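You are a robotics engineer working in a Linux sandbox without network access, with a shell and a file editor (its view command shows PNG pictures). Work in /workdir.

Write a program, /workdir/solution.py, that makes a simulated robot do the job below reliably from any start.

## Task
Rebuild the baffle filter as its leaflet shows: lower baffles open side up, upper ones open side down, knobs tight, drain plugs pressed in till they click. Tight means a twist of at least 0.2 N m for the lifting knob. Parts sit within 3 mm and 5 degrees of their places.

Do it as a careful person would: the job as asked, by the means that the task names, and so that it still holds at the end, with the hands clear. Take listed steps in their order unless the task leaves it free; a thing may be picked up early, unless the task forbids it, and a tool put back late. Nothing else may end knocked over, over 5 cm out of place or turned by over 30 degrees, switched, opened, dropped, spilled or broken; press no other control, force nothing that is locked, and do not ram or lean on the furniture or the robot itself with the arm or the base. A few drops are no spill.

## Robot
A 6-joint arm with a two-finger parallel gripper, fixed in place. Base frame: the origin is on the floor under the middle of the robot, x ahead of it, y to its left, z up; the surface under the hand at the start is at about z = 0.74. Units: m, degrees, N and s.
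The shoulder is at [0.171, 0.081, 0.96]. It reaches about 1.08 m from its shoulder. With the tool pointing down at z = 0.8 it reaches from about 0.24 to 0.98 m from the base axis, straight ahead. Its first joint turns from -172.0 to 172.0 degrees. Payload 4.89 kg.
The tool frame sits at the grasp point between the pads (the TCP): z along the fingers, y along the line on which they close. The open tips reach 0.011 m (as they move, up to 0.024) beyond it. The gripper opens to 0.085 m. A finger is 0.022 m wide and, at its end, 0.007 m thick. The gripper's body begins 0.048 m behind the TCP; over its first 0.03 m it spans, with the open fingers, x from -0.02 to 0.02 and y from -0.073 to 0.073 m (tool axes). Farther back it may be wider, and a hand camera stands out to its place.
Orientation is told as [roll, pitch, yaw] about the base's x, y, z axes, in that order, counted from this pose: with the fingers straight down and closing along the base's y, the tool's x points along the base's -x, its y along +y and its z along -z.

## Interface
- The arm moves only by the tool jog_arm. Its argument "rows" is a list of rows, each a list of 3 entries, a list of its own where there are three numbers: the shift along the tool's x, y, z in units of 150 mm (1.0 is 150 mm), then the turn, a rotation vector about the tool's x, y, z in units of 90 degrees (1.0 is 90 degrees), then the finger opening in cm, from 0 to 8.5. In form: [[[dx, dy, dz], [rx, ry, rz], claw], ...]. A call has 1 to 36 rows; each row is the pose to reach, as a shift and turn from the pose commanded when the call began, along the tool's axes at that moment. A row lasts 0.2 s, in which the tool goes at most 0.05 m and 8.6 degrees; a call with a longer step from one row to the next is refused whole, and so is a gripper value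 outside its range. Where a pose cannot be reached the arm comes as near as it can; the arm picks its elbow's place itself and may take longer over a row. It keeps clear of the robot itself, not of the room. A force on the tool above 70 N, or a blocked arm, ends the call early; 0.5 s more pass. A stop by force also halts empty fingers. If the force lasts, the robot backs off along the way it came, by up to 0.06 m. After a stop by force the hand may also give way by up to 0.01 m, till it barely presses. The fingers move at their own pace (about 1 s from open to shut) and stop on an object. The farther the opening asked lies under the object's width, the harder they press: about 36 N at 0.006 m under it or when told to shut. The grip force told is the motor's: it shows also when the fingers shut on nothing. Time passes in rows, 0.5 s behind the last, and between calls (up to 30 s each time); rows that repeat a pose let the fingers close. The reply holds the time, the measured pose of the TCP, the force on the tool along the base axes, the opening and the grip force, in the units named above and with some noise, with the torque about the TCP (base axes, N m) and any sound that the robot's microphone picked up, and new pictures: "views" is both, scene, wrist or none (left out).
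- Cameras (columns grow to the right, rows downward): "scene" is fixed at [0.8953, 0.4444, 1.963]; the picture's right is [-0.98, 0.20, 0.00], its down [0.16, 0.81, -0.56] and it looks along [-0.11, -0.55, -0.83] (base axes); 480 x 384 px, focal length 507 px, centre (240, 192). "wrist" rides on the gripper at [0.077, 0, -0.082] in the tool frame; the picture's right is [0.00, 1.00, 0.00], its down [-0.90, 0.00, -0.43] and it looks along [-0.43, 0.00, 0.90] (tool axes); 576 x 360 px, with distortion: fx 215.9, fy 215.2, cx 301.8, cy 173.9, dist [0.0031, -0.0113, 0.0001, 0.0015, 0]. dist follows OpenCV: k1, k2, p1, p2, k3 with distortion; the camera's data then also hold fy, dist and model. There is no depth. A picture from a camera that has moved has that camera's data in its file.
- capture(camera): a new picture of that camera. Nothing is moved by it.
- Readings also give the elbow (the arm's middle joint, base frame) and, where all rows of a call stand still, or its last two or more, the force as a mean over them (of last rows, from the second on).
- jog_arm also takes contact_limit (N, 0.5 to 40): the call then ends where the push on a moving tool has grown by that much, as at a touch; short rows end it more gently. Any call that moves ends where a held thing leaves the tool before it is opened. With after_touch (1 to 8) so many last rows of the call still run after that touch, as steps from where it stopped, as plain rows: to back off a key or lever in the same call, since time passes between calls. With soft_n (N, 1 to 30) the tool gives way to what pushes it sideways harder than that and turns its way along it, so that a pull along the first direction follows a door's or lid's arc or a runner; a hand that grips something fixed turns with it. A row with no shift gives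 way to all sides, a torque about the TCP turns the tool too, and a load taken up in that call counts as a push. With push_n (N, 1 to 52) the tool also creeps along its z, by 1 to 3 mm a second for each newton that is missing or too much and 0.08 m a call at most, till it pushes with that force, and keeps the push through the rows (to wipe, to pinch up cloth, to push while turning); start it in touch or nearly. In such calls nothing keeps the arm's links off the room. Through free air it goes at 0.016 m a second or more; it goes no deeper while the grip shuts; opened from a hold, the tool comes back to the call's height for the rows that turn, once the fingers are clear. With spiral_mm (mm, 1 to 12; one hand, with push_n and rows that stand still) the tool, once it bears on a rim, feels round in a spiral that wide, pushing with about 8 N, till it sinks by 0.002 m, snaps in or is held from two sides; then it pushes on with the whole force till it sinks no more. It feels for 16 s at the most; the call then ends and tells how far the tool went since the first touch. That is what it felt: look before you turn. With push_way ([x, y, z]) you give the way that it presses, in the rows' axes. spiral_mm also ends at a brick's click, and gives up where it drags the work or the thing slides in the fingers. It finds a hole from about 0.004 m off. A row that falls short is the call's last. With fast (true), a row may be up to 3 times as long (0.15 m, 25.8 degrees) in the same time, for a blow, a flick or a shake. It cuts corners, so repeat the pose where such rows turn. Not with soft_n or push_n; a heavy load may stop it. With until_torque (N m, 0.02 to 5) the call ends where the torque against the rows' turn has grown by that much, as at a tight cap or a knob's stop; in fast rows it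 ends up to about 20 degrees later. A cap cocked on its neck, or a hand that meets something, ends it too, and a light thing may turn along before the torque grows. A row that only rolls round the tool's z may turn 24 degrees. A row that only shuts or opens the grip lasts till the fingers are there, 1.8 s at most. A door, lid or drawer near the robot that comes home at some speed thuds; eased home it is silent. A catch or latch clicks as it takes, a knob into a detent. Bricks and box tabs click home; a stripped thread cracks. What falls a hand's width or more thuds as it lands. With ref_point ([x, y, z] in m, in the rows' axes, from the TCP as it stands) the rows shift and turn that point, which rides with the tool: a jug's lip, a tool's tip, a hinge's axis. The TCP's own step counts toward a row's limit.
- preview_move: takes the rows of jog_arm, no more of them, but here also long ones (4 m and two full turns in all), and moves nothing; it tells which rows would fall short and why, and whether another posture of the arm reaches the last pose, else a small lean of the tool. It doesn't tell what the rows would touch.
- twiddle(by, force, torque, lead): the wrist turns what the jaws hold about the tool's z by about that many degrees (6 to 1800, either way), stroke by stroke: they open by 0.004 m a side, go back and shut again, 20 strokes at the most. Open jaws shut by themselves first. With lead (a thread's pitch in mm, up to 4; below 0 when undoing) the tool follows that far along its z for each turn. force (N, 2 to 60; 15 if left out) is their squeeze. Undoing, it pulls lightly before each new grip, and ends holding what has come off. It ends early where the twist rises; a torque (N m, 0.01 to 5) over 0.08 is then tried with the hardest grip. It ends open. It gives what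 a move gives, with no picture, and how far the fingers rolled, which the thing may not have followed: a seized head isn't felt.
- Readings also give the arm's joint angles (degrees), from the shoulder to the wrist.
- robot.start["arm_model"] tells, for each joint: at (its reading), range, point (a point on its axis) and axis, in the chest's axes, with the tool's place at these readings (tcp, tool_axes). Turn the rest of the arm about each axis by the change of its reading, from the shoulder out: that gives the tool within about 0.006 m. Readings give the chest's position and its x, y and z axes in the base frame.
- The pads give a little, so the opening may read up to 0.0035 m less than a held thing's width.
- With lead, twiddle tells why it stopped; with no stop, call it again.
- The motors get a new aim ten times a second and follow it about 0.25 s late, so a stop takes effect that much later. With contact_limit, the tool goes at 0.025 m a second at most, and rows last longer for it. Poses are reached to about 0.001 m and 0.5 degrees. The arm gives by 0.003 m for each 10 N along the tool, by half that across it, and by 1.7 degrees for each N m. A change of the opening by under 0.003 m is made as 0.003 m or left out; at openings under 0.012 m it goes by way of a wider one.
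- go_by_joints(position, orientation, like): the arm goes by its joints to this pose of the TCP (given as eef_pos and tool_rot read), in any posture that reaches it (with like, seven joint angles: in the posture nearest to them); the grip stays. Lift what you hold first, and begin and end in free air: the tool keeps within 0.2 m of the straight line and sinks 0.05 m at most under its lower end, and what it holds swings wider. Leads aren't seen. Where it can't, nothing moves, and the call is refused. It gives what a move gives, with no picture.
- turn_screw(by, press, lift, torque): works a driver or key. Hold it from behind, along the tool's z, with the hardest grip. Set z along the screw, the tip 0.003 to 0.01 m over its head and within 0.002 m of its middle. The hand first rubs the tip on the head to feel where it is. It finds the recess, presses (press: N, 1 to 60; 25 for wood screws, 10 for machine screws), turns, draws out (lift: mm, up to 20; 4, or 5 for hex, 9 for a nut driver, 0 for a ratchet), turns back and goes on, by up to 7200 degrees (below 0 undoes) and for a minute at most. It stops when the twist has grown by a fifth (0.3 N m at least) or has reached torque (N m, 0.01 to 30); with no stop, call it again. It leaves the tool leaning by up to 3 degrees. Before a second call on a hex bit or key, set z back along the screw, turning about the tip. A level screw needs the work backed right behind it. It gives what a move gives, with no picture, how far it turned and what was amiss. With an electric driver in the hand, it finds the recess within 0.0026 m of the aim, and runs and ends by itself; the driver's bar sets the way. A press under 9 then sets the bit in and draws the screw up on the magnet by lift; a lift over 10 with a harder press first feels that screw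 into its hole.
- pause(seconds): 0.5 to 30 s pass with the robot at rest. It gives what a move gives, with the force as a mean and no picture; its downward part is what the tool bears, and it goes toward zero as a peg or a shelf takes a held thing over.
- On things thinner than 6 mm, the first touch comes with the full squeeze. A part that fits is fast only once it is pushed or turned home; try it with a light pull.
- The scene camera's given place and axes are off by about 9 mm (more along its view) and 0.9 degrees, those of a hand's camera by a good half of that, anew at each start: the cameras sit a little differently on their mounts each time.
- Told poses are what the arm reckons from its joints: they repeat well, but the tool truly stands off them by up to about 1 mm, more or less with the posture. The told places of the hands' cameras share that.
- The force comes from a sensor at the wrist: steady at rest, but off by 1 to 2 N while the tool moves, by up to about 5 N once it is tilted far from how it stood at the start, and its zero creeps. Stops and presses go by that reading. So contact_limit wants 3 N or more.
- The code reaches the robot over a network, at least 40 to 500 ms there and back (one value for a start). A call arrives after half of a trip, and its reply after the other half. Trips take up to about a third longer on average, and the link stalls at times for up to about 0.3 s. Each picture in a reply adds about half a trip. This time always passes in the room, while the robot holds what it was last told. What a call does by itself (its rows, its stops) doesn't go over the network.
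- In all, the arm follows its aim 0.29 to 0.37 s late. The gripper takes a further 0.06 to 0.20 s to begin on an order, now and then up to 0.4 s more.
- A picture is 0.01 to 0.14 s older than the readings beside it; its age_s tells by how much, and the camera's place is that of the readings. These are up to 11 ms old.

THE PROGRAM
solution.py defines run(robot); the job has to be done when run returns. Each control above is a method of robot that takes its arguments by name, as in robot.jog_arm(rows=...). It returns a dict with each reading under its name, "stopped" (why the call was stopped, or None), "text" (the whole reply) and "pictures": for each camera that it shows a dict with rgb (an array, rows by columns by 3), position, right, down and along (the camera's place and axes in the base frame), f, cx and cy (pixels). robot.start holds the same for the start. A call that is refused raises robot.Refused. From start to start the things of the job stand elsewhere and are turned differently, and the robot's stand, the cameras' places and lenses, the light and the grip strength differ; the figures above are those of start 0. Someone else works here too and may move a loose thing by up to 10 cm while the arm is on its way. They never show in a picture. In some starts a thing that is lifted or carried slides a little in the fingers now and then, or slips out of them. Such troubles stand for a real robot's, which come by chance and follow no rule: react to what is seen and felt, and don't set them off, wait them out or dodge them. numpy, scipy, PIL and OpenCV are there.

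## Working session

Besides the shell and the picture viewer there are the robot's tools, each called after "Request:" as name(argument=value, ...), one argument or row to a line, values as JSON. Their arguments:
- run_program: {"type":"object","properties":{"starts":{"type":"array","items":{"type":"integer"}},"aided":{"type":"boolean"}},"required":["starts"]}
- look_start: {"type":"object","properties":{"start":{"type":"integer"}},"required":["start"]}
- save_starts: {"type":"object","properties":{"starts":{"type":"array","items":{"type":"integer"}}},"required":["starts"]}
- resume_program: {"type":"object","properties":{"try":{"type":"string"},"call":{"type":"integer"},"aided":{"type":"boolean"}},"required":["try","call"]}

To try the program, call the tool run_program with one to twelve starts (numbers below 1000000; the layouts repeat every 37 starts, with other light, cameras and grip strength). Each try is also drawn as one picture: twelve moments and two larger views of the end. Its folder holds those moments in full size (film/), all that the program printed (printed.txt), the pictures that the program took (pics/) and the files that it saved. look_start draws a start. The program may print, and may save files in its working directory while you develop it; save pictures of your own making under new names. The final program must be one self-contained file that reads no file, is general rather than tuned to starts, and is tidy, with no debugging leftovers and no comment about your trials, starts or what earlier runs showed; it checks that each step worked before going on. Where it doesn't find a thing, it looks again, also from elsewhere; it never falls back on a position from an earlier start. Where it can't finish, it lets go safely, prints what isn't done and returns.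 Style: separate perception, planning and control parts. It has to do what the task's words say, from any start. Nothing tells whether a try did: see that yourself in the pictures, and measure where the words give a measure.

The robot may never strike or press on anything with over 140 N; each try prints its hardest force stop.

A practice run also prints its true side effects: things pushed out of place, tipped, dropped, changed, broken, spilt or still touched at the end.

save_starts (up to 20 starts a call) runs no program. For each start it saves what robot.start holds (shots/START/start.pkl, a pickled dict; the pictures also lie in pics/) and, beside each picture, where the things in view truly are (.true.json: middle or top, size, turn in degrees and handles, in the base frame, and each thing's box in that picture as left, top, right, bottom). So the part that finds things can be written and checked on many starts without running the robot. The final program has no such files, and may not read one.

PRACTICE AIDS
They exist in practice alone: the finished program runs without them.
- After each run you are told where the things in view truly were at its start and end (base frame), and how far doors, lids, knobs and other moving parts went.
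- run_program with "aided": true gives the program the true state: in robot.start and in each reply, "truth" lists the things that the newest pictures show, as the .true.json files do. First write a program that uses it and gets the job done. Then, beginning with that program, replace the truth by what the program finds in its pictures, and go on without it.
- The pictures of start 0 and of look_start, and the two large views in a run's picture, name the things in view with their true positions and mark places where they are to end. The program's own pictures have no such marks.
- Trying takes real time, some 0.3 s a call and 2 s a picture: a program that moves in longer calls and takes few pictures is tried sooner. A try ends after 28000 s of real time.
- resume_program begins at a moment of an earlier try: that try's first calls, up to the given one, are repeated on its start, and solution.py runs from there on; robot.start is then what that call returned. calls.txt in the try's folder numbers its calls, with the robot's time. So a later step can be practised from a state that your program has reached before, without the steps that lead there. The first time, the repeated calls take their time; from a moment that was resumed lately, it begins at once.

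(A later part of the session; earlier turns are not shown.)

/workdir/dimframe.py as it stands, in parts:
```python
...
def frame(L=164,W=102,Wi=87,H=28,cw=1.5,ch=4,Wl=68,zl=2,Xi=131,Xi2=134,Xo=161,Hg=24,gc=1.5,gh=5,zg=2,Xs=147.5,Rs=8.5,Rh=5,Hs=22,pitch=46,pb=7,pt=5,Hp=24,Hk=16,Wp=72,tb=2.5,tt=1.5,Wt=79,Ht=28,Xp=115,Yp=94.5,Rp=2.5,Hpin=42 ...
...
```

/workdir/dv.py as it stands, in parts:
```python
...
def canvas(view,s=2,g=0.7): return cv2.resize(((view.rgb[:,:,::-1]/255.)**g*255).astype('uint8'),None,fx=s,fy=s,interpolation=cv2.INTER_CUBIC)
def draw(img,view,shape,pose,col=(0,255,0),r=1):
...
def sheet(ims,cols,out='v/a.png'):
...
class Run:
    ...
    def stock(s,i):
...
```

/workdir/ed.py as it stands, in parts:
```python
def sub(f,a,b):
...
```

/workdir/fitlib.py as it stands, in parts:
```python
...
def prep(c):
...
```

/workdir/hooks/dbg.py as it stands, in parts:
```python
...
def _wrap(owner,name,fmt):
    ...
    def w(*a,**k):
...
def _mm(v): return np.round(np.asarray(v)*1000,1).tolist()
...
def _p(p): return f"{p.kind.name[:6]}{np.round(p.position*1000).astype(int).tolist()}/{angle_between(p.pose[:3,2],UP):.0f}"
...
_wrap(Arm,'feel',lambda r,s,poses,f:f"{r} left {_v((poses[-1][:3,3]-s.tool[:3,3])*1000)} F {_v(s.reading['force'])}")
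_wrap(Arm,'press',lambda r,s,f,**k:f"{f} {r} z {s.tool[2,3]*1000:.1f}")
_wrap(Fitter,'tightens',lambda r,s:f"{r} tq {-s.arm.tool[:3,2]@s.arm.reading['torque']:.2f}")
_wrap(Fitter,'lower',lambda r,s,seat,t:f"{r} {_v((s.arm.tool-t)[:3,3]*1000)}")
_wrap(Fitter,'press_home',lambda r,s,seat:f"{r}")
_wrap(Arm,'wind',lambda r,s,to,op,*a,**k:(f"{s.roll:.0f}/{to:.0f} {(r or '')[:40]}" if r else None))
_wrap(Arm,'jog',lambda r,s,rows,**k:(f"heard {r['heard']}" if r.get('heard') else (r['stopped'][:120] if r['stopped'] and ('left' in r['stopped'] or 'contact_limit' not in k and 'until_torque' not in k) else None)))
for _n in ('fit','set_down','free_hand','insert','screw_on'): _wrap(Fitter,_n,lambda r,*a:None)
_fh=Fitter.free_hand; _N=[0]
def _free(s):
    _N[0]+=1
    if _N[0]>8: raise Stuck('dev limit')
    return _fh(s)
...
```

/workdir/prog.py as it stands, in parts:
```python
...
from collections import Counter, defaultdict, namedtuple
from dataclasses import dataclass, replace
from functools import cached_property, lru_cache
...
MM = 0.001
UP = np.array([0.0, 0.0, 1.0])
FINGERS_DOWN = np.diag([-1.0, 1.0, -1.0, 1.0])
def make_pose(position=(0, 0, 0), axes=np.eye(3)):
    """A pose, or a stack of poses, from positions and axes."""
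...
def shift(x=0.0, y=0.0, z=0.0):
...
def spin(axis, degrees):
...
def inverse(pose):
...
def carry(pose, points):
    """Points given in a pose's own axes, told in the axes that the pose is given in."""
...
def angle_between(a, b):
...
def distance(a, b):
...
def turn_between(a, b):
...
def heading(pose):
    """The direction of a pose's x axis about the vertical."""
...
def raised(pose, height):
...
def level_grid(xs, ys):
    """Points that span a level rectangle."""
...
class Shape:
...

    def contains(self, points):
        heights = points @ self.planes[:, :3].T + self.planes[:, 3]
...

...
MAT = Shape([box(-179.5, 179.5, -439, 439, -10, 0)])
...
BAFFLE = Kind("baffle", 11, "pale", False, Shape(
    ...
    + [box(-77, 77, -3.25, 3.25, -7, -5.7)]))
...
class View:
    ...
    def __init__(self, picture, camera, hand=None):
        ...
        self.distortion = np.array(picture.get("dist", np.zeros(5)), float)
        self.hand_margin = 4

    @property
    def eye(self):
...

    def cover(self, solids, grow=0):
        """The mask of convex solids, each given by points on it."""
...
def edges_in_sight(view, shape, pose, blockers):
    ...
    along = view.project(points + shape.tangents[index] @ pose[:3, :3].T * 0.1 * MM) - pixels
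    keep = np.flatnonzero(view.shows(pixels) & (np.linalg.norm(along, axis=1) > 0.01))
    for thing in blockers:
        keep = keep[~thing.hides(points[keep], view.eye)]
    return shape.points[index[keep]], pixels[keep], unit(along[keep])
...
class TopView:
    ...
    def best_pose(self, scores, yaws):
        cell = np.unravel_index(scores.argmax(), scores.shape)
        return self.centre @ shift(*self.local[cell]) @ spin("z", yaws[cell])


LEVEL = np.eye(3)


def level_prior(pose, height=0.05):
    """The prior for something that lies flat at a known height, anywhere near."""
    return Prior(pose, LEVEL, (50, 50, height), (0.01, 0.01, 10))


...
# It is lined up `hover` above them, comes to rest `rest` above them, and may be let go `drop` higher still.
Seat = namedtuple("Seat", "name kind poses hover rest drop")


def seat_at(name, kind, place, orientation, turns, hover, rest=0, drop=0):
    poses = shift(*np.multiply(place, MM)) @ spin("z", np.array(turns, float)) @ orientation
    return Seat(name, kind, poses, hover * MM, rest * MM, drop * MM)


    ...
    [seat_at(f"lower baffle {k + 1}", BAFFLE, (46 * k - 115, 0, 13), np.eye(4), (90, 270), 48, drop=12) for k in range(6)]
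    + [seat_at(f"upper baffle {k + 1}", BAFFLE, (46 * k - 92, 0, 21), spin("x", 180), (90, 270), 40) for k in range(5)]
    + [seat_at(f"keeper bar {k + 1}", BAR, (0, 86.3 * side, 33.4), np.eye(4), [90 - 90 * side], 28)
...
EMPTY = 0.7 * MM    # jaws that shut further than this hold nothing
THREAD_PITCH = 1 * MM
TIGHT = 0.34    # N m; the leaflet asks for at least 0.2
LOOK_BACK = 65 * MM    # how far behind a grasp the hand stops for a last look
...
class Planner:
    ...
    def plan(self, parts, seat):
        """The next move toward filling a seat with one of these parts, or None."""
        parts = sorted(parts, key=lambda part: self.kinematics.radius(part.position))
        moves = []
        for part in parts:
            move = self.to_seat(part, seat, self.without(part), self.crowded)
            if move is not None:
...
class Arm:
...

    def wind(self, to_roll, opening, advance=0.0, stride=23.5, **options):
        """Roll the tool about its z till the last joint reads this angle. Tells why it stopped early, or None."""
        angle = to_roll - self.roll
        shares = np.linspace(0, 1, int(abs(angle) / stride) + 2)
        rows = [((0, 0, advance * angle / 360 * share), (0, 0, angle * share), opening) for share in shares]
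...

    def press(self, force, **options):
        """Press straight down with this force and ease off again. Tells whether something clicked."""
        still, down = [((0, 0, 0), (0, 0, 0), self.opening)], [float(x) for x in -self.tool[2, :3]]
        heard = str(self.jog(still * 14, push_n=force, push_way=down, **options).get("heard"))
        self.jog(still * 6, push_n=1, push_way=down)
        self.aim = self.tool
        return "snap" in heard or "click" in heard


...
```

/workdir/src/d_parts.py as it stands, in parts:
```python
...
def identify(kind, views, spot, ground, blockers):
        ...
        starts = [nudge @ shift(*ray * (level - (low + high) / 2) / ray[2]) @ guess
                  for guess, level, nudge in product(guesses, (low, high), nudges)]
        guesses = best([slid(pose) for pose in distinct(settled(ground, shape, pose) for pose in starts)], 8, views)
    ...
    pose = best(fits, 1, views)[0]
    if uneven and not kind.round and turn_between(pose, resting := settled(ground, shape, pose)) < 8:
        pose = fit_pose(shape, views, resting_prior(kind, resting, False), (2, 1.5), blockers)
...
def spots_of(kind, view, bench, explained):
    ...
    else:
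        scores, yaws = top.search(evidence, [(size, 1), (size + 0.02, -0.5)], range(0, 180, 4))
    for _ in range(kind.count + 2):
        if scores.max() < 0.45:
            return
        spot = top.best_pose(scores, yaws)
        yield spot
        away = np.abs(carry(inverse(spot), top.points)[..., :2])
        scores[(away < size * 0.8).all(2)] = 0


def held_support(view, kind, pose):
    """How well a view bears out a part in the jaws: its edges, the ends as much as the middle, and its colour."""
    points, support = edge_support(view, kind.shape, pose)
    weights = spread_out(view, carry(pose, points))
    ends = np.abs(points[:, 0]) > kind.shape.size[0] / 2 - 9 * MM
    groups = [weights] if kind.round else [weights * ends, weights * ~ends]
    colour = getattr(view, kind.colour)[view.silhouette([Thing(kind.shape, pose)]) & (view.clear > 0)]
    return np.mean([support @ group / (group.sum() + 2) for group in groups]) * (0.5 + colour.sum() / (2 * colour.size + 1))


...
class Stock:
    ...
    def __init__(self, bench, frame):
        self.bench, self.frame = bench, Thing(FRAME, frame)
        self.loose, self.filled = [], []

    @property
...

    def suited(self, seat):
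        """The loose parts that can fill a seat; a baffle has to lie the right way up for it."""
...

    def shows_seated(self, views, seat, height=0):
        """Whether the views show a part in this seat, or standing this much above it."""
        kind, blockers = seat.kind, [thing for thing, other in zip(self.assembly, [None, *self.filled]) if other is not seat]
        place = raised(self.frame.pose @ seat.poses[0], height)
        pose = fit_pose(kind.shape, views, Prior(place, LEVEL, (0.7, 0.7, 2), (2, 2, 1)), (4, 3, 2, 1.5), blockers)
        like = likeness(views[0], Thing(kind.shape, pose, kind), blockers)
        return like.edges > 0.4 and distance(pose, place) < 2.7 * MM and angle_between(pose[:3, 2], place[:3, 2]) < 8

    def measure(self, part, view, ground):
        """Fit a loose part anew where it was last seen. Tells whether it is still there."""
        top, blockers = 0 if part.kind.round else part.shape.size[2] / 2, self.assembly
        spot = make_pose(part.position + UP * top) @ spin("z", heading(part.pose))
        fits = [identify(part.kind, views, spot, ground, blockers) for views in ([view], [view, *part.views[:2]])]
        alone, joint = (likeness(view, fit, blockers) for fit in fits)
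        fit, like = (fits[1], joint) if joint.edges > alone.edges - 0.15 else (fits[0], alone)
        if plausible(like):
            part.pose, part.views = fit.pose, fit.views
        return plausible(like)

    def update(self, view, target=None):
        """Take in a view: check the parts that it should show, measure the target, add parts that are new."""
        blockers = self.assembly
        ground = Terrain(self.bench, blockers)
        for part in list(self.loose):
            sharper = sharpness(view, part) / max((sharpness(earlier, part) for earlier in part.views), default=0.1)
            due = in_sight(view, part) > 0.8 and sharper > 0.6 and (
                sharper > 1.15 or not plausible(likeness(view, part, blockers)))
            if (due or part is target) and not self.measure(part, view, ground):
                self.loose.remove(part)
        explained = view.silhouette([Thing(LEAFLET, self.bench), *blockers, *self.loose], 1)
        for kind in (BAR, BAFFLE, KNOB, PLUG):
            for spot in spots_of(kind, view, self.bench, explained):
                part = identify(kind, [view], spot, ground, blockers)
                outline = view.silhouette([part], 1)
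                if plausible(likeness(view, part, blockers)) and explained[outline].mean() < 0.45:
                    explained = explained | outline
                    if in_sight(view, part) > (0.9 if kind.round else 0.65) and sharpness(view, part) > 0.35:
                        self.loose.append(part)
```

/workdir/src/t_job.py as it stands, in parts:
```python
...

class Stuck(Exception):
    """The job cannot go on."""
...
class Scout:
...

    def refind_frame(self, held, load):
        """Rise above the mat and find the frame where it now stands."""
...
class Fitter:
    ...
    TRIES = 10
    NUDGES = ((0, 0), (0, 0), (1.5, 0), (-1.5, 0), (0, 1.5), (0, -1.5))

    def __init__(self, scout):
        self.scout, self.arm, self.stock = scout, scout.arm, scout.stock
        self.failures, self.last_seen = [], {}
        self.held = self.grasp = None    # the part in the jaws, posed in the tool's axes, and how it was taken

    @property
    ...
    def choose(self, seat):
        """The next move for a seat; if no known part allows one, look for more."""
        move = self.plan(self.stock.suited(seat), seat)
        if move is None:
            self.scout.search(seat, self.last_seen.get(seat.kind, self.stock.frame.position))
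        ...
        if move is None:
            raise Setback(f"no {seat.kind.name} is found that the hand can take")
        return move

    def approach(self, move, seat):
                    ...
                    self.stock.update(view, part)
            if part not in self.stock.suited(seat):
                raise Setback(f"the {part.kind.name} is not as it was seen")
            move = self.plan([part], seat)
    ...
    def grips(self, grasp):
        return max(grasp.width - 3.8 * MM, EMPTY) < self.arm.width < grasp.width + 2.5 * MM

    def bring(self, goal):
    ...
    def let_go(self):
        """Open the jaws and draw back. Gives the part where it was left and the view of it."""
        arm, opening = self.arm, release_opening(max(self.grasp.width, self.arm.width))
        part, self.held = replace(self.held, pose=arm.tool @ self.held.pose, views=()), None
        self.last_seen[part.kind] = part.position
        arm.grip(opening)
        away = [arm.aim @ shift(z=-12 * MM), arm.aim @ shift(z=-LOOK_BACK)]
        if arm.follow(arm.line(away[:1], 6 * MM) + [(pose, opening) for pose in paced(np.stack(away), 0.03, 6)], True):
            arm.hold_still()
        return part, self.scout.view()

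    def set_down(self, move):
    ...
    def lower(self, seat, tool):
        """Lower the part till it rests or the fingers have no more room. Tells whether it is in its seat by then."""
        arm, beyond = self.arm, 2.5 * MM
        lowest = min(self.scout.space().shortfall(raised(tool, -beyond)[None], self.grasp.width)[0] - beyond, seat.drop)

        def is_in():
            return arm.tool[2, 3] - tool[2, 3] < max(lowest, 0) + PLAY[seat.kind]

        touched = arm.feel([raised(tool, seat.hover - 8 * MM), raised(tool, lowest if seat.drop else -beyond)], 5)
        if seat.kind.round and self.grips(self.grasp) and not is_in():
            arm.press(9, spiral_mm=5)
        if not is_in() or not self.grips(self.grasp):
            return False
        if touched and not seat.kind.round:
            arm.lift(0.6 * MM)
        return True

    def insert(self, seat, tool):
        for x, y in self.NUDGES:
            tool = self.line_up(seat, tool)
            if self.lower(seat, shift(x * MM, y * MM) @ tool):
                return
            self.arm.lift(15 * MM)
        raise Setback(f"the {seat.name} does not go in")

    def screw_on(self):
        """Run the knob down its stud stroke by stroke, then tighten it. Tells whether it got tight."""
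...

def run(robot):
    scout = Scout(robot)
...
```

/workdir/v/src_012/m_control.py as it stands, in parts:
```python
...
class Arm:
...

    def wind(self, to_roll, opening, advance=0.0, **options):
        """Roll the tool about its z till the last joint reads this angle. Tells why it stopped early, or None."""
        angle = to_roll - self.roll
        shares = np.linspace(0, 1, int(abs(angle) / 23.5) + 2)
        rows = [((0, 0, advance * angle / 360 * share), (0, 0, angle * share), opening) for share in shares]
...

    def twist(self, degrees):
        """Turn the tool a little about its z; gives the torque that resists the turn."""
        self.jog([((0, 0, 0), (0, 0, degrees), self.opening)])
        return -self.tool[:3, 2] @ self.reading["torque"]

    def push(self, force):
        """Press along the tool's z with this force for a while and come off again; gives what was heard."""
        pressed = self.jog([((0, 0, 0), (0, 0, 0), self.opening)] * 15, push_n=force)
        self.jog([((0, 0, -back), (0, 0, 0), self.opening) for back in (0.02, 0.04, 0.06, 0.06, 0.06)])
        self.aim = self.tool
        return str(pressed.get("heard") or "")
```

```bash
cd /workdir && cat > t.py <<'E'
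from ed import sub
sub('a_','from dataclasses import dataclass, replace','from copy import copy\nfrom dataclasses import dataclass, replace')
sub('a_','''    def contains(self, points):''','''    def apart(self, a, b):
        """How far the shape's points lie from themselves in two poses, at the most."""
        return np.linalg.norm(carry(a, self.points) - carry(b, self.points), axis=1).max()

    def contains(self, points):''')
sub('b_','''        self.hand_margin = 4

''','''        self.hand_margin, self.taken = 4, np.zeros(self.rgb.shape[:2], np.float32)

''')
sub('b_','''    def cover(self, solids, grow=0):''','''    def without(self, things):
        """The same view, with the edges of these things marked as taken so that no other thing is matched to them."""
        taken = np.zeros(self.taken.shape, np.uint8)
        for thing in things:
            _, pixels, along = edges_in_sight(self, thing.shape, thing.pose, [other for other in things if other is not thing])
            strokes = np.round(np.stack([pixels - 4 * along, pixels + 4 * along], 1) * 8).astype(np.int32)
            cv2.polylines(taken, list(strokes), False, 1, thickness=2, shift=3)
        view = copy(self)
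        view.taken = taken.astype(np.float32)
        return view

    def cover(self, solids, grow=0):''')
sub('b_','''    keep = np.flatnonzero(view.shows(pixels) & (np.linalg.norm(along, axis=1) > 0.01))
    for thing in blockers:
''','''    free = view.sample(view.taken, pixels[None])[0] < 0.5 if len(pixels) else True
    keep = np.flatnonzero(view.shows(pixels) & free & (np.linalg.norm(along, axis=1) > 0.01))
    for thing in blockers if len(keep) else ():
''')
sub('d_','''product(guesses, (low, high), nudges)]''','''product(guesses, np.linspace(low, high, 2 + int((high - low) / 0.015)), nudges)]''')
sub('d_','''    if uneven and not kind.round and turn_between(pose, resting := settled(ground, shape, pose)) < 8:''','''    if uneven and not kind.round and shape.apart(pose, resting := settled(ground, shape, pose)) < 2.5 * MM:''')
sub('d_','''        scores, yaws = top.search(evidence, [(size, 1), (size + 0.02, -0.5)], range(0, 180, 4))
    for _ in range(kind.count + 2):
        if scores.max() < 0.45:
            return
        spot = top.best_pose(scores, yaws)
        yield spot
        away = np.abs(carry(inverse(spot), top.points)[..., :2])
        scores[(away < size * 0.8).all(2)] = 0
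''','''        scores, yaws = top.search(evidence, [(size, 1), (size + 0.02, -0.5)], range(0, 180, 4))
    return top.best_poses(scores, yaws, size * 0.8, kind.count + 2, 0.45)


def strays_of(kind, view, bench, near):
    """Level poses near a point at which the picture has the part's outline, or a plug's colour, on any ground."""
    middle = carry(inverse(bench), near)
    strength = np.sqrt(view.slopes[..., 0] + view.slopes[..., 2])
    image = view.red - 0.3 if kind is PLUG else (strength / (strength + 4) - 0.3) * (1 - view.taken)
    size, spots = kind.shape.size[:2], []
    layers, turns = [(size - 7 * MM, -0.5), (size + 4 * MM, 1), (size + 14 * MM, -0.3)], range(0, 180, 2)
    if kind.round:
        layers, turns = [(size * 1.1, 1), (size * 1.8, -0.5)], [0]
    for height in (16 * MM, 38 * MM):
        top = TopView(view, bench @ shift(*middle[:2], height), (0.26, 0.26), 1.5 * MM)
        scores, yaws = top.search(top.draw(image) * top.seen, layers, turns)
        spots += top.best_poses(scores, yaws, size * 0.3, 3, 0.03)
    return spots
''')
sub('b_','''        return self.centre @ shift(*self.local[cell]) @ spin("z", yaws[cell])
''','''        return self.centre @ shift(*self.local[cell]) @ spin("z", yaws[cell])

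    def best_poses(self, scores, yaws, spacing, count, least):
        """So many of the best poses that score at least so much and lie this far apart along their own axes."""
        poses = []
        while len(poses) < count and scores.max() > least:
            poses.append(self.best_pose(scores, yaws))
            scores = scores * (np.abs(carry(inverse(poses[-1]), self.points)[..., :2]) > spacing).any(2)
        return poses
''')
s=open('src/d_parts.py').read()
a=s.index('    def shows_seated('); 
s=s[:a]+'''    def shows_seated(self, views, seat, height=0):
        """Whether the views show a part in this seat, or standing this much above it."""
        kind, blockers = seat.kind, [thing for thing, other in zip(self.assembly, [None, *self.filled]) if other is not seat]
        place = raised(self.frame.pose @ seat.poses[0], height)
        pose = fit_pose(kind.shape, views, Prior(place, LEVEL, (0.7, 0.7, 2), (2, 2, 1)), (4, 3, 2, 1.5), blockers)
        like = likeness(views[0], Thing(kind.shape, pose, kind), blockers)
        return like.edges > seat.edges and like.colour > 0.35 and kind.shape.apart(pose, place) < 4 * MM

    def beside(self, part):
        """What a part may lie on or behind: the assembly and, if it has strayed, the other loose parts."""
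        return self.assembly + [other for other in self.loose if part is self.stray and other is not part]

    def measure(self, part, view):
        """Fit a loose part anew where it was last seen. Tells whether it is still there."""
        top, blockers = 0 if part.kind.round else part.shape.size[2] / 2, self.beside(part)
        spot, ground = make_pose(part.position + UP * top) @ spin("z", heading(part.pose)), Terrain(self.bench, blockers)
        view = view.without(blockers) if part is self.stray else view
        fits = [identify(part.kind, views, spot, ground, blockers) for views in ([view], [view, *part.views[:2]])]
        alone, joint = (likeness(view, fit, blockers) for fit in fits)
        fit, like = (fits[1], joint) if joint.edges > alone.edges - 0.15 else (fits[0], alone)
        if plausible(like):
            part.pose, part.views = fit.pose, fit.views
        return plausible(like)

    def update(self, view, target=None):
        """Take in a view: check the parts that it should show, measure the target, add parts that are new."""
        blockers = self.assembly
        for part in list(self.loose):
            sharper = sharpness(view, part) / max((sharpness(earlier, part) for earlier in part.views), default=0.1)
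            due = in_sight(view, part) > 0.8 and sharper > 0.6 and (
                sharper > 1.15 or not plausible(likeness(view, part, blockers)))
            if (due or part is target) and not self.measure(part, view):
                self.loose.remove(part)
        explained = view.silhouette([Thing(LEAFLET, self.bench), *blockers, *self.loose], 1)
        ground = Terrain(self.bench, blockers)
        for kind in (BAR, BAFFLE, KNOB, PLUG):
            for spot in spots_of(kind, view, self.bench, explained):
                part = identify(kind, [view], spot, ground, blockers)
                outline = view.silhouette([part], 1)
                if plausible(likeness(view, part, blockers)) and explained[outline].mean() < 0.45:
                    explained = explained | outline
                    if in_sight(view, part) > (0.9 if kind.round else 0.65) and sharpness(view, part) > 0.35:
                        self.loose.append(part)

    def find_stray(self, kind, view, near):
        """Look for a part that lies on the frame or on other parts, by the edges that nothing known accounts for."""
        known = self.assembly + self.loose
        ground, view = Terrain(self.bench, known), view.without([*known, Thing(MAT, self.bench), Thing(LEAFLET, self.bench)])
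        parts = [identify(kind, [view], spot, ground, known) for spot in strays_of(kind, view, self.bench, near)]
        likes = {part: likeness(view, part, known) for part in parts if in_sight(view, part) > 0.65}
        parts = [part for part, like in likes.items() if like.edges > 0.5 and like.colour > 0.5
                 and all(distance(part.pose, thing.pose) > 5 * MM for thing in known[1:])]
        if parts:
            self.stray = max(parts, key=lambda part: likes[part].score)
            self.loose.append(self.stray)
'''
open('src/d_parts.py','w').write(s)
sub('d_','''        self.loose, self.filled = [], []
''','''        self.loose, self.filled, self.stray = [], [], None
''')
sub('d_','''    def suited(self, seat):''','''    def count(self, kind):
        return sum(each.kind is kind for each in self.loose + self.filled)

    def suited(self, seat):''')
sub('h_','''Seat = namedtuple("Seat", "name kind poses hover rest drop")


def seat_at(name, kind, place, orientation, turns, hover, rest=0, drop=0):
    poses = shift(*np.multiply(place, MM)) @ spin("z", np.array(turns, float)) @ orientation
    return Seat(name, kind, poses, hover * MM, rest * MM, drop * MM)
''','''# A picture of the filled seat has at least the share `edges` of the part's edges.
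Seat = namedtuple("Seat", "name kind poses hover rest drop edges")


def seat_at(name, kind, place, orientation, turns, hover, rest=0, drop=0, edges=0.47):
    poses = shift(*np.multiply(place, MM)) @ spin("z", np.array(turns, float)) @ orientation
    return Seat(name, kind, poses, hover * MM, rest * MM, drop * MM, edges)
''')
sub('h_','''spin("x", 180), (90, 270), 40) for k in range(5)]''','''spin("x", 180), (90, 270), 40, edges=0.7)
       for k in range(5)]''')
sub('h_','''TIGHT = 0.34 ''','''TIGHT = 0.3 ''')
sub('m_','''advance=0.0, stride=23.5, **options''','''advance=0.0, **options''')
sub('m_','''abs(angle) / stride''','''abs(angle) / 23.5''')
sub('m_','''    def press(self, force, **options):
        """Press straight down with this force and ease off again. Tells whether something clicked."""
        still, down = [((0, 0, 0), (0, 0, 0), self.opening)], [float(x) for x in -self.tool[2, :3]]
        heard = str(self.jog(still * 14, push_n=force, push_way=down, **options).get("heard"))
        self.jog(still * 6, push_n=1, push_way=down)
        self.aim = self.tool
        return "snap" in heard or "click" in heard
''','''    def twist(self, degrees):
        """Turn the tool a little about its z; gives the torque that resists the turn."""
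        self.jog([((0, 0, 0), (0, 0, degrees), self.opening)])
        return -self.tool[:3, 2] @ self.reading["torque"]

    def press(self, force, **options):
        """Press straight down with this force and ease off again. Gives the reply to the press."""
        still, down = [((0, 0, 0), (0, 0, 0), self.opening)], [float(x) for x in -self.tool[2, :3]]
        pressed = self.jog(still * 14, push_n=force, push_way=down, **options)
        if not pressed["stopped"]:
            self.jog(still * 6, push_n=1, push_way=down)
        self.aim = self.tool
        return pressed
''')
s=open('src/t_job.py').read()
a=s.index('    def screw_on(self):'); b=s.index('def run(robot)')
s=s[:a]+'''    def shows(self, seat, view, height):
        """Whether a part is seen this high over its seat, if not in this view then together with one from elsewhere."""
        if self.stock.shows_seated([view], seat, height):
            return True
        outline = carry(self.stock.frame.pose @ seat.poses[0], seat.kind.shape.points[::20])
        other = self.scout.look_at(outline, tried=[view.eye])
        return other is not None and self.stock.track_frame(other) and self.stock.shows_seated([other, view], seat, height)

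    def place(self, move):
        """Put the part in the jaws into its seat and see that it stays there."""
        seat = move.seat
        self.insert(seat, move.tool)
        part, view = self.let_go()
        self.stock.track_frame(view, [part])
        if not self.shows(seat, view, seat.rest):
            raise Setback(f"the {seat.kind.name} is not seen in its seat")
        self.stock.filled.append(seat)

    def come_over(self, seat, height, opening, roll):
        """Travel to just above the pose, fingers down, that has the fingertips this high over the seat. Gives that pose."""
        middle = carry(self.stock.frame.pose @ seat.poses[0], (0, 0, height + tip_depth(opening)))
        tools = make_pose(middle) @ spin("z", range(0, 360, 5)) @ FINGERS_DOWN
        postures = self.scout.kinematics.posture(tools)
        tool = tools[np.argmin(np.abs(postures.roll - roll) + 1000 * ~postures.reachable)]
        self.scout.travel(raised(tool, 25 * MM), opening)
        return tool

    def screw_on(self, seat):
        """Run the knob that stands on its stud down, stroke by stroke, and tighten it. Tells whether it got tight."""
        arm, width = self.arm, KNOB.shape.size[0]
        loose, tight = release_opening(width), False
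        if not arm.feel([self.come_over(seat, seat.rest - BITE[KNOB], loose, -165)], 5):
            for _ in range(14):
                stopped = arm.wind(165, width - 4.4 * MM, advance=THREAD_PITCH, until_torque=0.15)
                tight = bool(stopped) and arm.width > width - 3 * MM and self.tighten(loose)
                if tight:
                    break
                arm.wind(-165, loose)
        view = self.draw_back(loose)
        self.stock.track_frame(view)
        return tight and self.shows(seat, view, 0)

    def tighten(self, loose):
        """Turn the knob on in small steps with a fresh, hard grip. Tells whether its twist rose to tight."""
        arm, twists = self.arm, [0]
        arm.grip(loose)
        if arm.roll > 60:
            arm.wind(60, loose)
        free = np.mean([arm.twist(0) for _ in range(2)])
        arm.grip(0)
        while arm.roll < 165 and np.mean(twists[-2:]) < TIGHT and (len(twists) < 8 or np.mean(twists[-4:]) > 0.06):
            twists.append(arm.twist(3) - free)
        return np.mean(twists[-2:]) >= TIGHT

    def press_home(self, seat):
        """Press the plug that stands in its socket with shut fingers. Tells whether it clicked down into its place."""
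        arm = self.arm
        tool = self.come_over(seat, PLUG_TOP, 0, arm.roll)
        for force in (48, 52, 52):
            if not arm.feel([raised(tool, -4 * MM)], 4):
                break
            clicked = "heard" in arm.press(force)
            height = arm.tool[2, 3] - tool[2, 3]
            arm.lift(10 * MM)
            if abs(height) < (3 * MM if clicked else 1.5 * MM):
                return True
        return False

    def make_fast(self, seat):
        """Tighten a knob or press a plug home."""
        if seat.kind.round and not (self.screw_on(seat) if seat.kind is KNOB else self.press_home(seat)):
            self.stock.filled.pop()
            raise Setback(f"the {seat.kind.name} does not get fast")

    def free_hand(self):
        """Rise, and put down whatever is still in the jaws."""
        arm = self.arm
        arm.lift(0.03)
        if self.held is not None and arm.grip(0) < EMPTY:
            stop, back = carry(arm.tool, self.held.position), self.last_seen[self.held.kind]
            self.last_seen[self.held.kind] = stop + (back - stop) * min(0.08 / np.linalg.norm(back - stop), 1)
            self.held = None
        if self.held is not None:
            grasp = self.grasp._replace(tool=arm.aim, held=self.held.pose)
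            move = Planner(self.scout.kinematics, self.stock, arm.aim).put_away(self.held, grasp)
            if move is None:
                raise Stuck(f"there is no room to put the {self.held.kind.name} down")
            self.set_down(move)

    def regroup(self, seat, setback):
        """After a setback: empty the hand, and find out where a part that is missed has got to."""
        self.free_hand()
        if self.stock.count(seat.kind) < self.counted:
            self.scout.retrieve(seat, self.last_seen[seat.kind])
        elif isinstance(setback, Blocked):
            self.scout.inspect(seat, (self.stock.frame.pose @ seat.poses[0])[:3, 3])
        self.counted = 0

    def fill(self, seat):
        """Go on, through setbacks, till a part sits fast in this seat."""
        setback = None
        for _ in range(self.TRIES):
            try:
                if setback is not None:
                    self.regroup(seat, setback)
                setback = None
                if not self.stock.holds(seat):
                    move = self.approach(self.choose(seat), seat)
                    self.pick(move)
                    self.set_down(move) if move.seat is None else self.place(move)
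                if self.stock.holds(seat):
                    self.counted = self.stock.count(seat.kind)
                    return self.make_fast(seat)
            except (Setback, Interrupted) as error:
                setback = error
                print(f"{seat.name}: {setback}")
        raise Stuck(setback or "it took too many moves")


def run(robot):
    scout, fitter, to_do = Scout(robot), None, list(SEATS)
    try:
        scout.survey()
        fitter = Fitter(scout)
        while to_do:
            fitter.fill(to_do[0])
            to_do.pop(0)
    except (Stuck, Setback, Interrupted, robot.Refused) as trouble:
        print(f"Stopped: {trouble}.")
        if fitter is not None:
            with suppress(Stuck, Setback, Interrupted, robot.Refused):
                fitter.free_hand()
    scout.arm.lift(0.08)
    print(f"Not done: {', '.join(seat.name for seat in to_do)}." if to_do else "The filter is rebuilt.")
'''
open('src/t_job.py','w').write(s)
sub('a_','from copy import copy','from contextlib import suppress\nfrom copy import copy')
sub('d_','''    def count(self, kind):''','''    def holds(self, seat):
        return any(seat is other for other in self.filled)

    def count(self, kind):''')
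sub('h_','''THREAD_PITCH = 1''','''PLUG_TOP = 6.1 * MM
THREAD_PITCH = 1''')
sub('t_','''class Stuck(Exception):''','''class Blocked(Setback):
    """A part does not go into its seat."""


class Stuck(Exception):''')
sub('t_','''raise Setback(f"the {seat.name} does not go in")''','''raise Blocked(f"the {seat.kind.name} does not go in")''')
sub('t_','''    NUDGES = ((0, 0), (0, 0), (1.5, 0), (-1.5, 0), (0, 1.5), (0, -1.5))
''','')
sub('t_','''        for x, y in self.NUDGES:
            tool = self.line_up(seat, tool)
            if self.lower(seat, shift(x * MM, y * MM) @ tool):
                return
            self.arm.lift(15 * MM)
''','''        for aside in (0, 0, 1.2 * MM, -1.2 * MM):
            tool = self.line_up(seat, tool)
            if self.lower(seat, shift(*self.stock.frame.pose[:3, 0] * aside) @ tool):
                return
            self.arm.lift(15 * MM)
''')
sub('t_','''        arm, beyond = self.arm, 2.5 * MM
        lowest = min(self.scout.space().shortfall(raised(tool, -beyond)[None], self.grasp.width)[0] - beyond, seat.drop)

        def is_in():
            return arm.tool[2, 3] - tool[2, 3] < max(lowest, 0) + PLAY[seat.kind]

        touched = arm.feel([raised(tool, seat.hover - 8 * MM), raised(tool, lowest if seat.drop else -beyond)], 5)
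        if seat.kind.round and self.grips(self.grasp) and not is_in():
            arm.press(9, spiral_mm=5)
        if not is_in() or not self.grips(self.grasp):
            return False
        if touched and not seat.kind.round:
            arm.lift(0.6 * MM)
        return True
''','''        arm, lowest = self.arm, -2.5 * MM
        if seat.drop:
            lowest = min(lowest + self.scout.space().shortfall(raised(tool, lowest)[None], self.grasp.width)[0], seat.drop)
        self.last_seen[seat.kind] = carry(tool, self.held.position)
        touched = arm.feel([raised(tool, seat.hover - 8 * MM), raised(tool, lowest)], 5)
        if not self.grips(self.grasp):
            raise Setback(f"the {seat.kind.name} has left the jaws")
        if seat.kind.round and "sank" not in (arm.press(9, spiral_mm=5)["stopped"] or ""):
            return False
        is_in = arm.tool[2, 3] - tool[2, 3] < max(lowest, 0) + PLAY[seat.kind]
        if is_in and touched and not seat.kind.round:
            arm.lift(0.6 * MM)
        return is_in
''')
sub('t_','''        return max(grasp.width - 3.8 * MM, EMPTY) < self.arm.width < grasp.width + 2.5 * MM
''','''        fitting = max(grasp.width - 3.8 * MM, EMPTY) < self.arm.width < grasp.width + 2.5 * MM
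        return fitting and self.arm.reading["grip_force"] > 5
''')
sub('t_','''        arm, opening = self.arm, release_opening(max(self.grasp.width, self.arm.width))
        part, self.held = replace(self.held, pose=arm.tool @ self.held.pose, views=()), None
        self.last_seen[part.kind] = part.position
        arm.grip(opening)
''','''        part, self.held = replace(self.held, pose=self.arm.tool @ self.held.pose, views=()), None
        self.last_seen[part.kind] = part.position
        return part, self.draw_back(release_opening(max(self.grasp.width, self.arm.width)))

    def draw_back(self, opening):
        arm = self.arm
        arm.grip(opening)
''')
sub('t_','''        return part, self.scout.view()
''','''        return self.scout.view()
''')
sub('t_','''        self.failures, self.last_seen = [], {}
''','''        self.failures, self.last_seen = [], {}
        self.counted = 0    # how many parts of the kind in work were known before the move
''')
sub('t_','''        """The next move for a seat; if no known part allows one, look for more."""
        move = self.plan(self.stock.suited(seat), seat)
''','''        """The next move for a seat, with a stray part first; if no known part allows one, look for more."""
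        strays = [part for part in self.stock.loose if part is self.stock.stray and part.kind is seat.kind]
        move = self.plan(strays, seat) or self.plan(self.stock.suited(seat), seat)
''')
sub('t_','''            raise Setback(f"no {seat.kind.name} is found that the hand can take")
''','''            raise Setback(f"no {seat.kind.name} is found that the hand can take")
        self.counted = self.stock.count(seat.kind)
''')
sub('t_','''            if part not in self.stock.suited(seat):
''','''            if part not in self.stock.loose or part not in (*self.stock.suited(seat), self.stock.stray):
''')
sub('t_','''    def refind_frame(self, held, load):''','''    def inspect(self, seat, near, tried=()):
        """Look whether a part lies in the seat, or astray near a point. Gives the camera's place."""
        stock, (x, y, _) = self.stock, carry(inverse(self.stock.bench), near)
        view = self.look_at(carry(stock.bench, level_grid((x - 0.11, x + 0.11), (y - 0.11, y + 0.11))), tried=tried)
        if view is None:
            return near
        if stock.track_frame(view) and any(stock.shows_seated([view], seat, height) for height in {0, seat.rest}):
            stock.filled.append(seat)
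        else:
            count = stock.count(seat.kind)
            stock.update(view)
            if stock.count(seat.kind) <= count:
                stock.find_stray(seat.kind, view, near)
        return view.eye

    def retrieve(self, seat, near):
        """Find a part that was lost near a point: there from several sides, then on the frame, then anywhere."""
        count, eyes = self.stock.count(seat.kind), []
        for place in (near, near, self.stock.frame.position, near):
            eyes.append(self.inspect(seat, place, eyes))
            if self.stock.count(seat.kind) > count:
                return
        self.search(seat, near)

    def refind_frame(self, held, load):''')
sub('h_','''        parts = sorted(parts, key=lambda part: self.kinematics.radius(part.position))
        moves = []
        for part in parts:
            move''','''        parts = sorted(parts, key=lambda part: self.kinematics.radius(part.position))
        moves = []
        for part in parts:
            move''')
s=open('hooks/dbg.py').read()
a=s.index("_wrap(Arm,'press'"); b=s.index("_wrap(Fitter,'lower'")
s=s[:a]+'''_wrap(Arm,'press',lambda r,s,f,**k:f"{f} {(r['stopped'] or '')[17:80]} z {s.tool[2,3]*1000:.1f}")
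_tw=Arm.twist; _TQ=[]
def _twist(s,d): r=_tw(s,d); _TQ.append(f"{r:.2f}"+('' if d else '*')); return r
Arm.twist=_twist
def _tq(r,s,l): t=' '.join(_TQ); _TQ.clear(); return f"{r} {t}"
_wrap(Fitter,'tighten',_tq)
_wrap(Stock,'find_stray',lambda r,s,k,v,near:f"near {_mm(near)} "+(_p(s.stray) if s.stray in s.loose else 'none'))
_wrap(Scout,'inspect',lambda r,s,seat,*a:' '.join(_p(p) for p in s.stock.loose if p.kind is seat.kind))
'''+s[b:]
s=s.replace("('fit','set_down'","('place','set_down'").replace("if _N[0]>8:","if _N[0]>_LIM[0]:").replace("_N=[0]","_N=[0]; _LIM=[9]")
s=s.replace("('left' in r['stopped'] or 'contact_limit' not in k and 'until_torque' not in k)","('left' in r['stopped'] or not {'contact_limit','until_torque','push_n'}&set(k))")
open('hooks/dbg.py','w').write(s)
E
python3 t.py && ./build.sh dbg && cat > t7.py <<'E'
from dv import *
def hunt(R,i,kind,near,prep=None,ims=None):
    st=R.stock(i); v=R.view(i)
    if prep: prep(st)
    t=time.time(); known=st.assembly+st.loose; ground=Terrain(st.bench,known); w=v.without([*known,Thing(MAT,st.bench),Thing(LEAFLET,st.bench)]); t1=time.time()
    spots=strays_of(kind,w,st.bench,np.array(near)); t2=time.time()
    im=outline(canvas(v,2),w.taken>0,(255,0,0)) if 0 else canvas(v,2)
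    for sp in spots:
        p=identify(kind,[w],sp,ground,known); l=likeness(w,p,known)
        print('  ',np.round(sp[:3,3]*1000),round(heading(sp)),'->',np.round(p.position*1000),round(heading(p.pose)),round(float(angle_between(p.pose[:3,2],UP))),f's{l.score:.0f} e{l.edges:.2f} c{l.colour:.2f} sight {in_sight(w,p):.2f}')
    t3=time.time(); st.find_stray(kind,v,np.array(near))
    if st.stray: draw(im,v,kind.shape,st.stray.pose)
    print(R.name,i,kind.name,'stray',None if st.stray is None else np.round(st.stray.position*1000),f'{t1-t:.1f} {t2-t1:.1f} {t3-t2:.1f}s')
    if ims is not None: ims.append(cv2.resize(im,None,fx=.6,fy=.6,interpolation=cv2.INTER_AREA))
if __name__=='__main__':
    ims=[]; A=Run('014_start76'); B=Run('012'); C=Run('014_start82')
    hunt(A,30,BAFFLE,(.596,-.422,.76),ims=ims)
    hunt(B,343,PLUG,(.62,.29,.76),ims=ims)
    hunt(B,93,BAFFLE,(.62,.1,.76),ims=ims)
    hunt(B,93,BAFFLE,(.62,.1,.76),lambda s:s.filled.append(SEATS[7]),ims=ims)
    hunt(C,207,KNOB,(.6,.2,.76),lambda s:s.filled.pop(),ims=ims)
    hunt(C,124,BAR,(.6,.2,.76),ims=ims)
    sheet(ims,2)
E
export OMP_NUM_THREADS=1 OPENBLAS_NUM_THREADS=1; python3 t7.py
```

```text
   [ 594. -421.  766.] -45 -> [ 584. -411.  775.] -45 16 s626 e0.45 c0.98 sight 0.60
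   [ 550. -376.  766.] -45 -> [ 556. -383.  777.] -45 13 s499 e0.45 c0.80 sight 0.52
   [ 578. -303.  766.] 45 -> [ 553. -333.  788.] 45 82 s832 e0.63 c0.96 sight 1.00
   [ 595. -422.  788.] -45 -> [ 583. -411.  775.] -45 8 s626 e0.42 c0.98 sight 0.60
   [ 540. -367.  788.] -45 -> [ 551. -378.  782.] -45 16 s503 e0.47 c0.80 sight 0.55
   [ 574. -441.  788.] -45 -> [ 567. -447.  788.] -45 12 s638 e0.44 c0.99 sight 0.63
014_start76 30 baffle stray [ 553. -333.  788.] 0.1 0.9 3.1s
   [645. 294. 766.] 0 -> [640. 293. 763.] -139 136 s8 e0.75 c0.54 sight 1.00
   [639. 293. 766.] 0 -> [638. 286. 768.] 164 126 s7 e0.69 c0.54 sight 1.00
   [651. 294. 766.] 0 -> [640. 293. 763.] -139 136 s7 e0.75 c0.54 sight 1.00
   [611. 276. 788.] 0 -> [640. 293. 763.] -138 136 s8 e0.76 c0.53 sight 1.00
   [617. 276. 788.] 0 -> [646. 293. 763.] -145 129 s12 e0.68 c0.67 sight 1.00
   [612. 282. 788.] 0 -> [640. 293. 763.] -138 135 s8 e0.77 c0.53 sight 1.00
012 343 drain plug stray [646. 293. 763.] 0.0 0.1 2.3s
   [630. 100. 766.] 0 -> [619. 100. 781.] 1 177 s536 e0.55 c1.00 sight 1.00
   [628. 275. 766.] 0 -> [603. 240. 791.] 0 10 s556 e0.25 c0.92 sight 0.99
   [591. 246. 766.] 2 -> [602. 244. 781.] -2 3 s482 e0.28 c0.95 sight 1.00
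   [614.  99. 788.] 0 -> [618.  99. 784.] -1 179 s533 e0.46 c0.99 sight 1.00
   [668. 100. 788.] 0 -> [657. 100. 777.] 1 171 s384 e0.33 c0.94 sight 1.00
   [563.  98. 788.] 0 -> [586. 100. 777.] 0 172 s421 e0.47 c0.82 sight 1.00
012 93 baffle stray [619. 100. 781.] 0.1 0.9 3.4s
   [628. 275. 766.] 0 -> [603. 240. 791.] 0 10 s556 e0.25 c0.92 sight 0.99
   [591. 246. 766.] 2 -> [602. 244. 781.] -2 3 s482 e0.28 c0.95 sight 1.00
   [616. 203. 766.] 0 -> [616. 197. 789.] 0 1 s438 e0.36 c0.93 sight 0.73
   [592. 188. 788.] 0 -> [602. 202. 781.] 3 3 s503 e0.24 c0.95 sight 0.95
   [616. 227. 788.] 0 -> [616. 243. 787.] 2 2 s535 e0.55 c0.99 sight 0.93
   [ 638. -122.  788.] 90 -> [ 645. -150.  771.] 88 177 s253 e0.06 c0.96 sight 0.74
012 93 baffle stray [616. 243. 787.] 0.1 0.9 3.6s
   [595. 338. 766.] 0 -> [594. 337. 764.] -22 90 s-112 e0.31 c0.02 sight 1.00
   [469. 141. 766.] 0 -> [492. 173. 798.] 0 180 s102 e0.33 c0.95 sight 1.00
   [487. 296. 766.] 0 -> [497. 289. 789.] 162 120 s114 e0.55 c1.00 sight 1.00
   [496. 159. 788.] 0 -> [500. 182. 806.] 4 32 s99 e0.40 c0.89 sight 1.00
   [481. 161. 788.] 0 -> [498. 179. 807.] 6 32 s94 e0.34 c0.88 sight 1.00
   [499. 297. 788.] 0 -> [496. 289. 787.] -163 120 s112 e0.54 c1.00 sight 1.00
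014_start82 207 knob stray [497. 289. 789.] 0.0 0.1 2.8s
   [793. 181. 766.] 90 -> [807. 174. 755.] -90 0 s-569 e0.30 c0.06 sight 0.98
   [821. 181. 766.] 90 -> [837. 168. 790.] -92 32 s104 e0.20 c0.58 sight 0.64
   [625. 142. 766.] 90 -> [626. 146. 783.] -90 0 s172 e0.42 c0.63 sight 0.87
   [655. 145. 788.] 90 -> [656. 136. 783.] -90 0 s55 e0.46 c0.53 sight 1.00
   [482. 168. 788.] 90 -> [493. 177. 790.] -88 22 s784 e0.26 c0.90 sight 0.78
   [626. 142. 788.] 90 -> [626. 122. 783.] -90 0 s43 e0.35 c0.54 sight 0.88
014_start82 124 keeper bar stray None 0.0 1.1 1.3s
```

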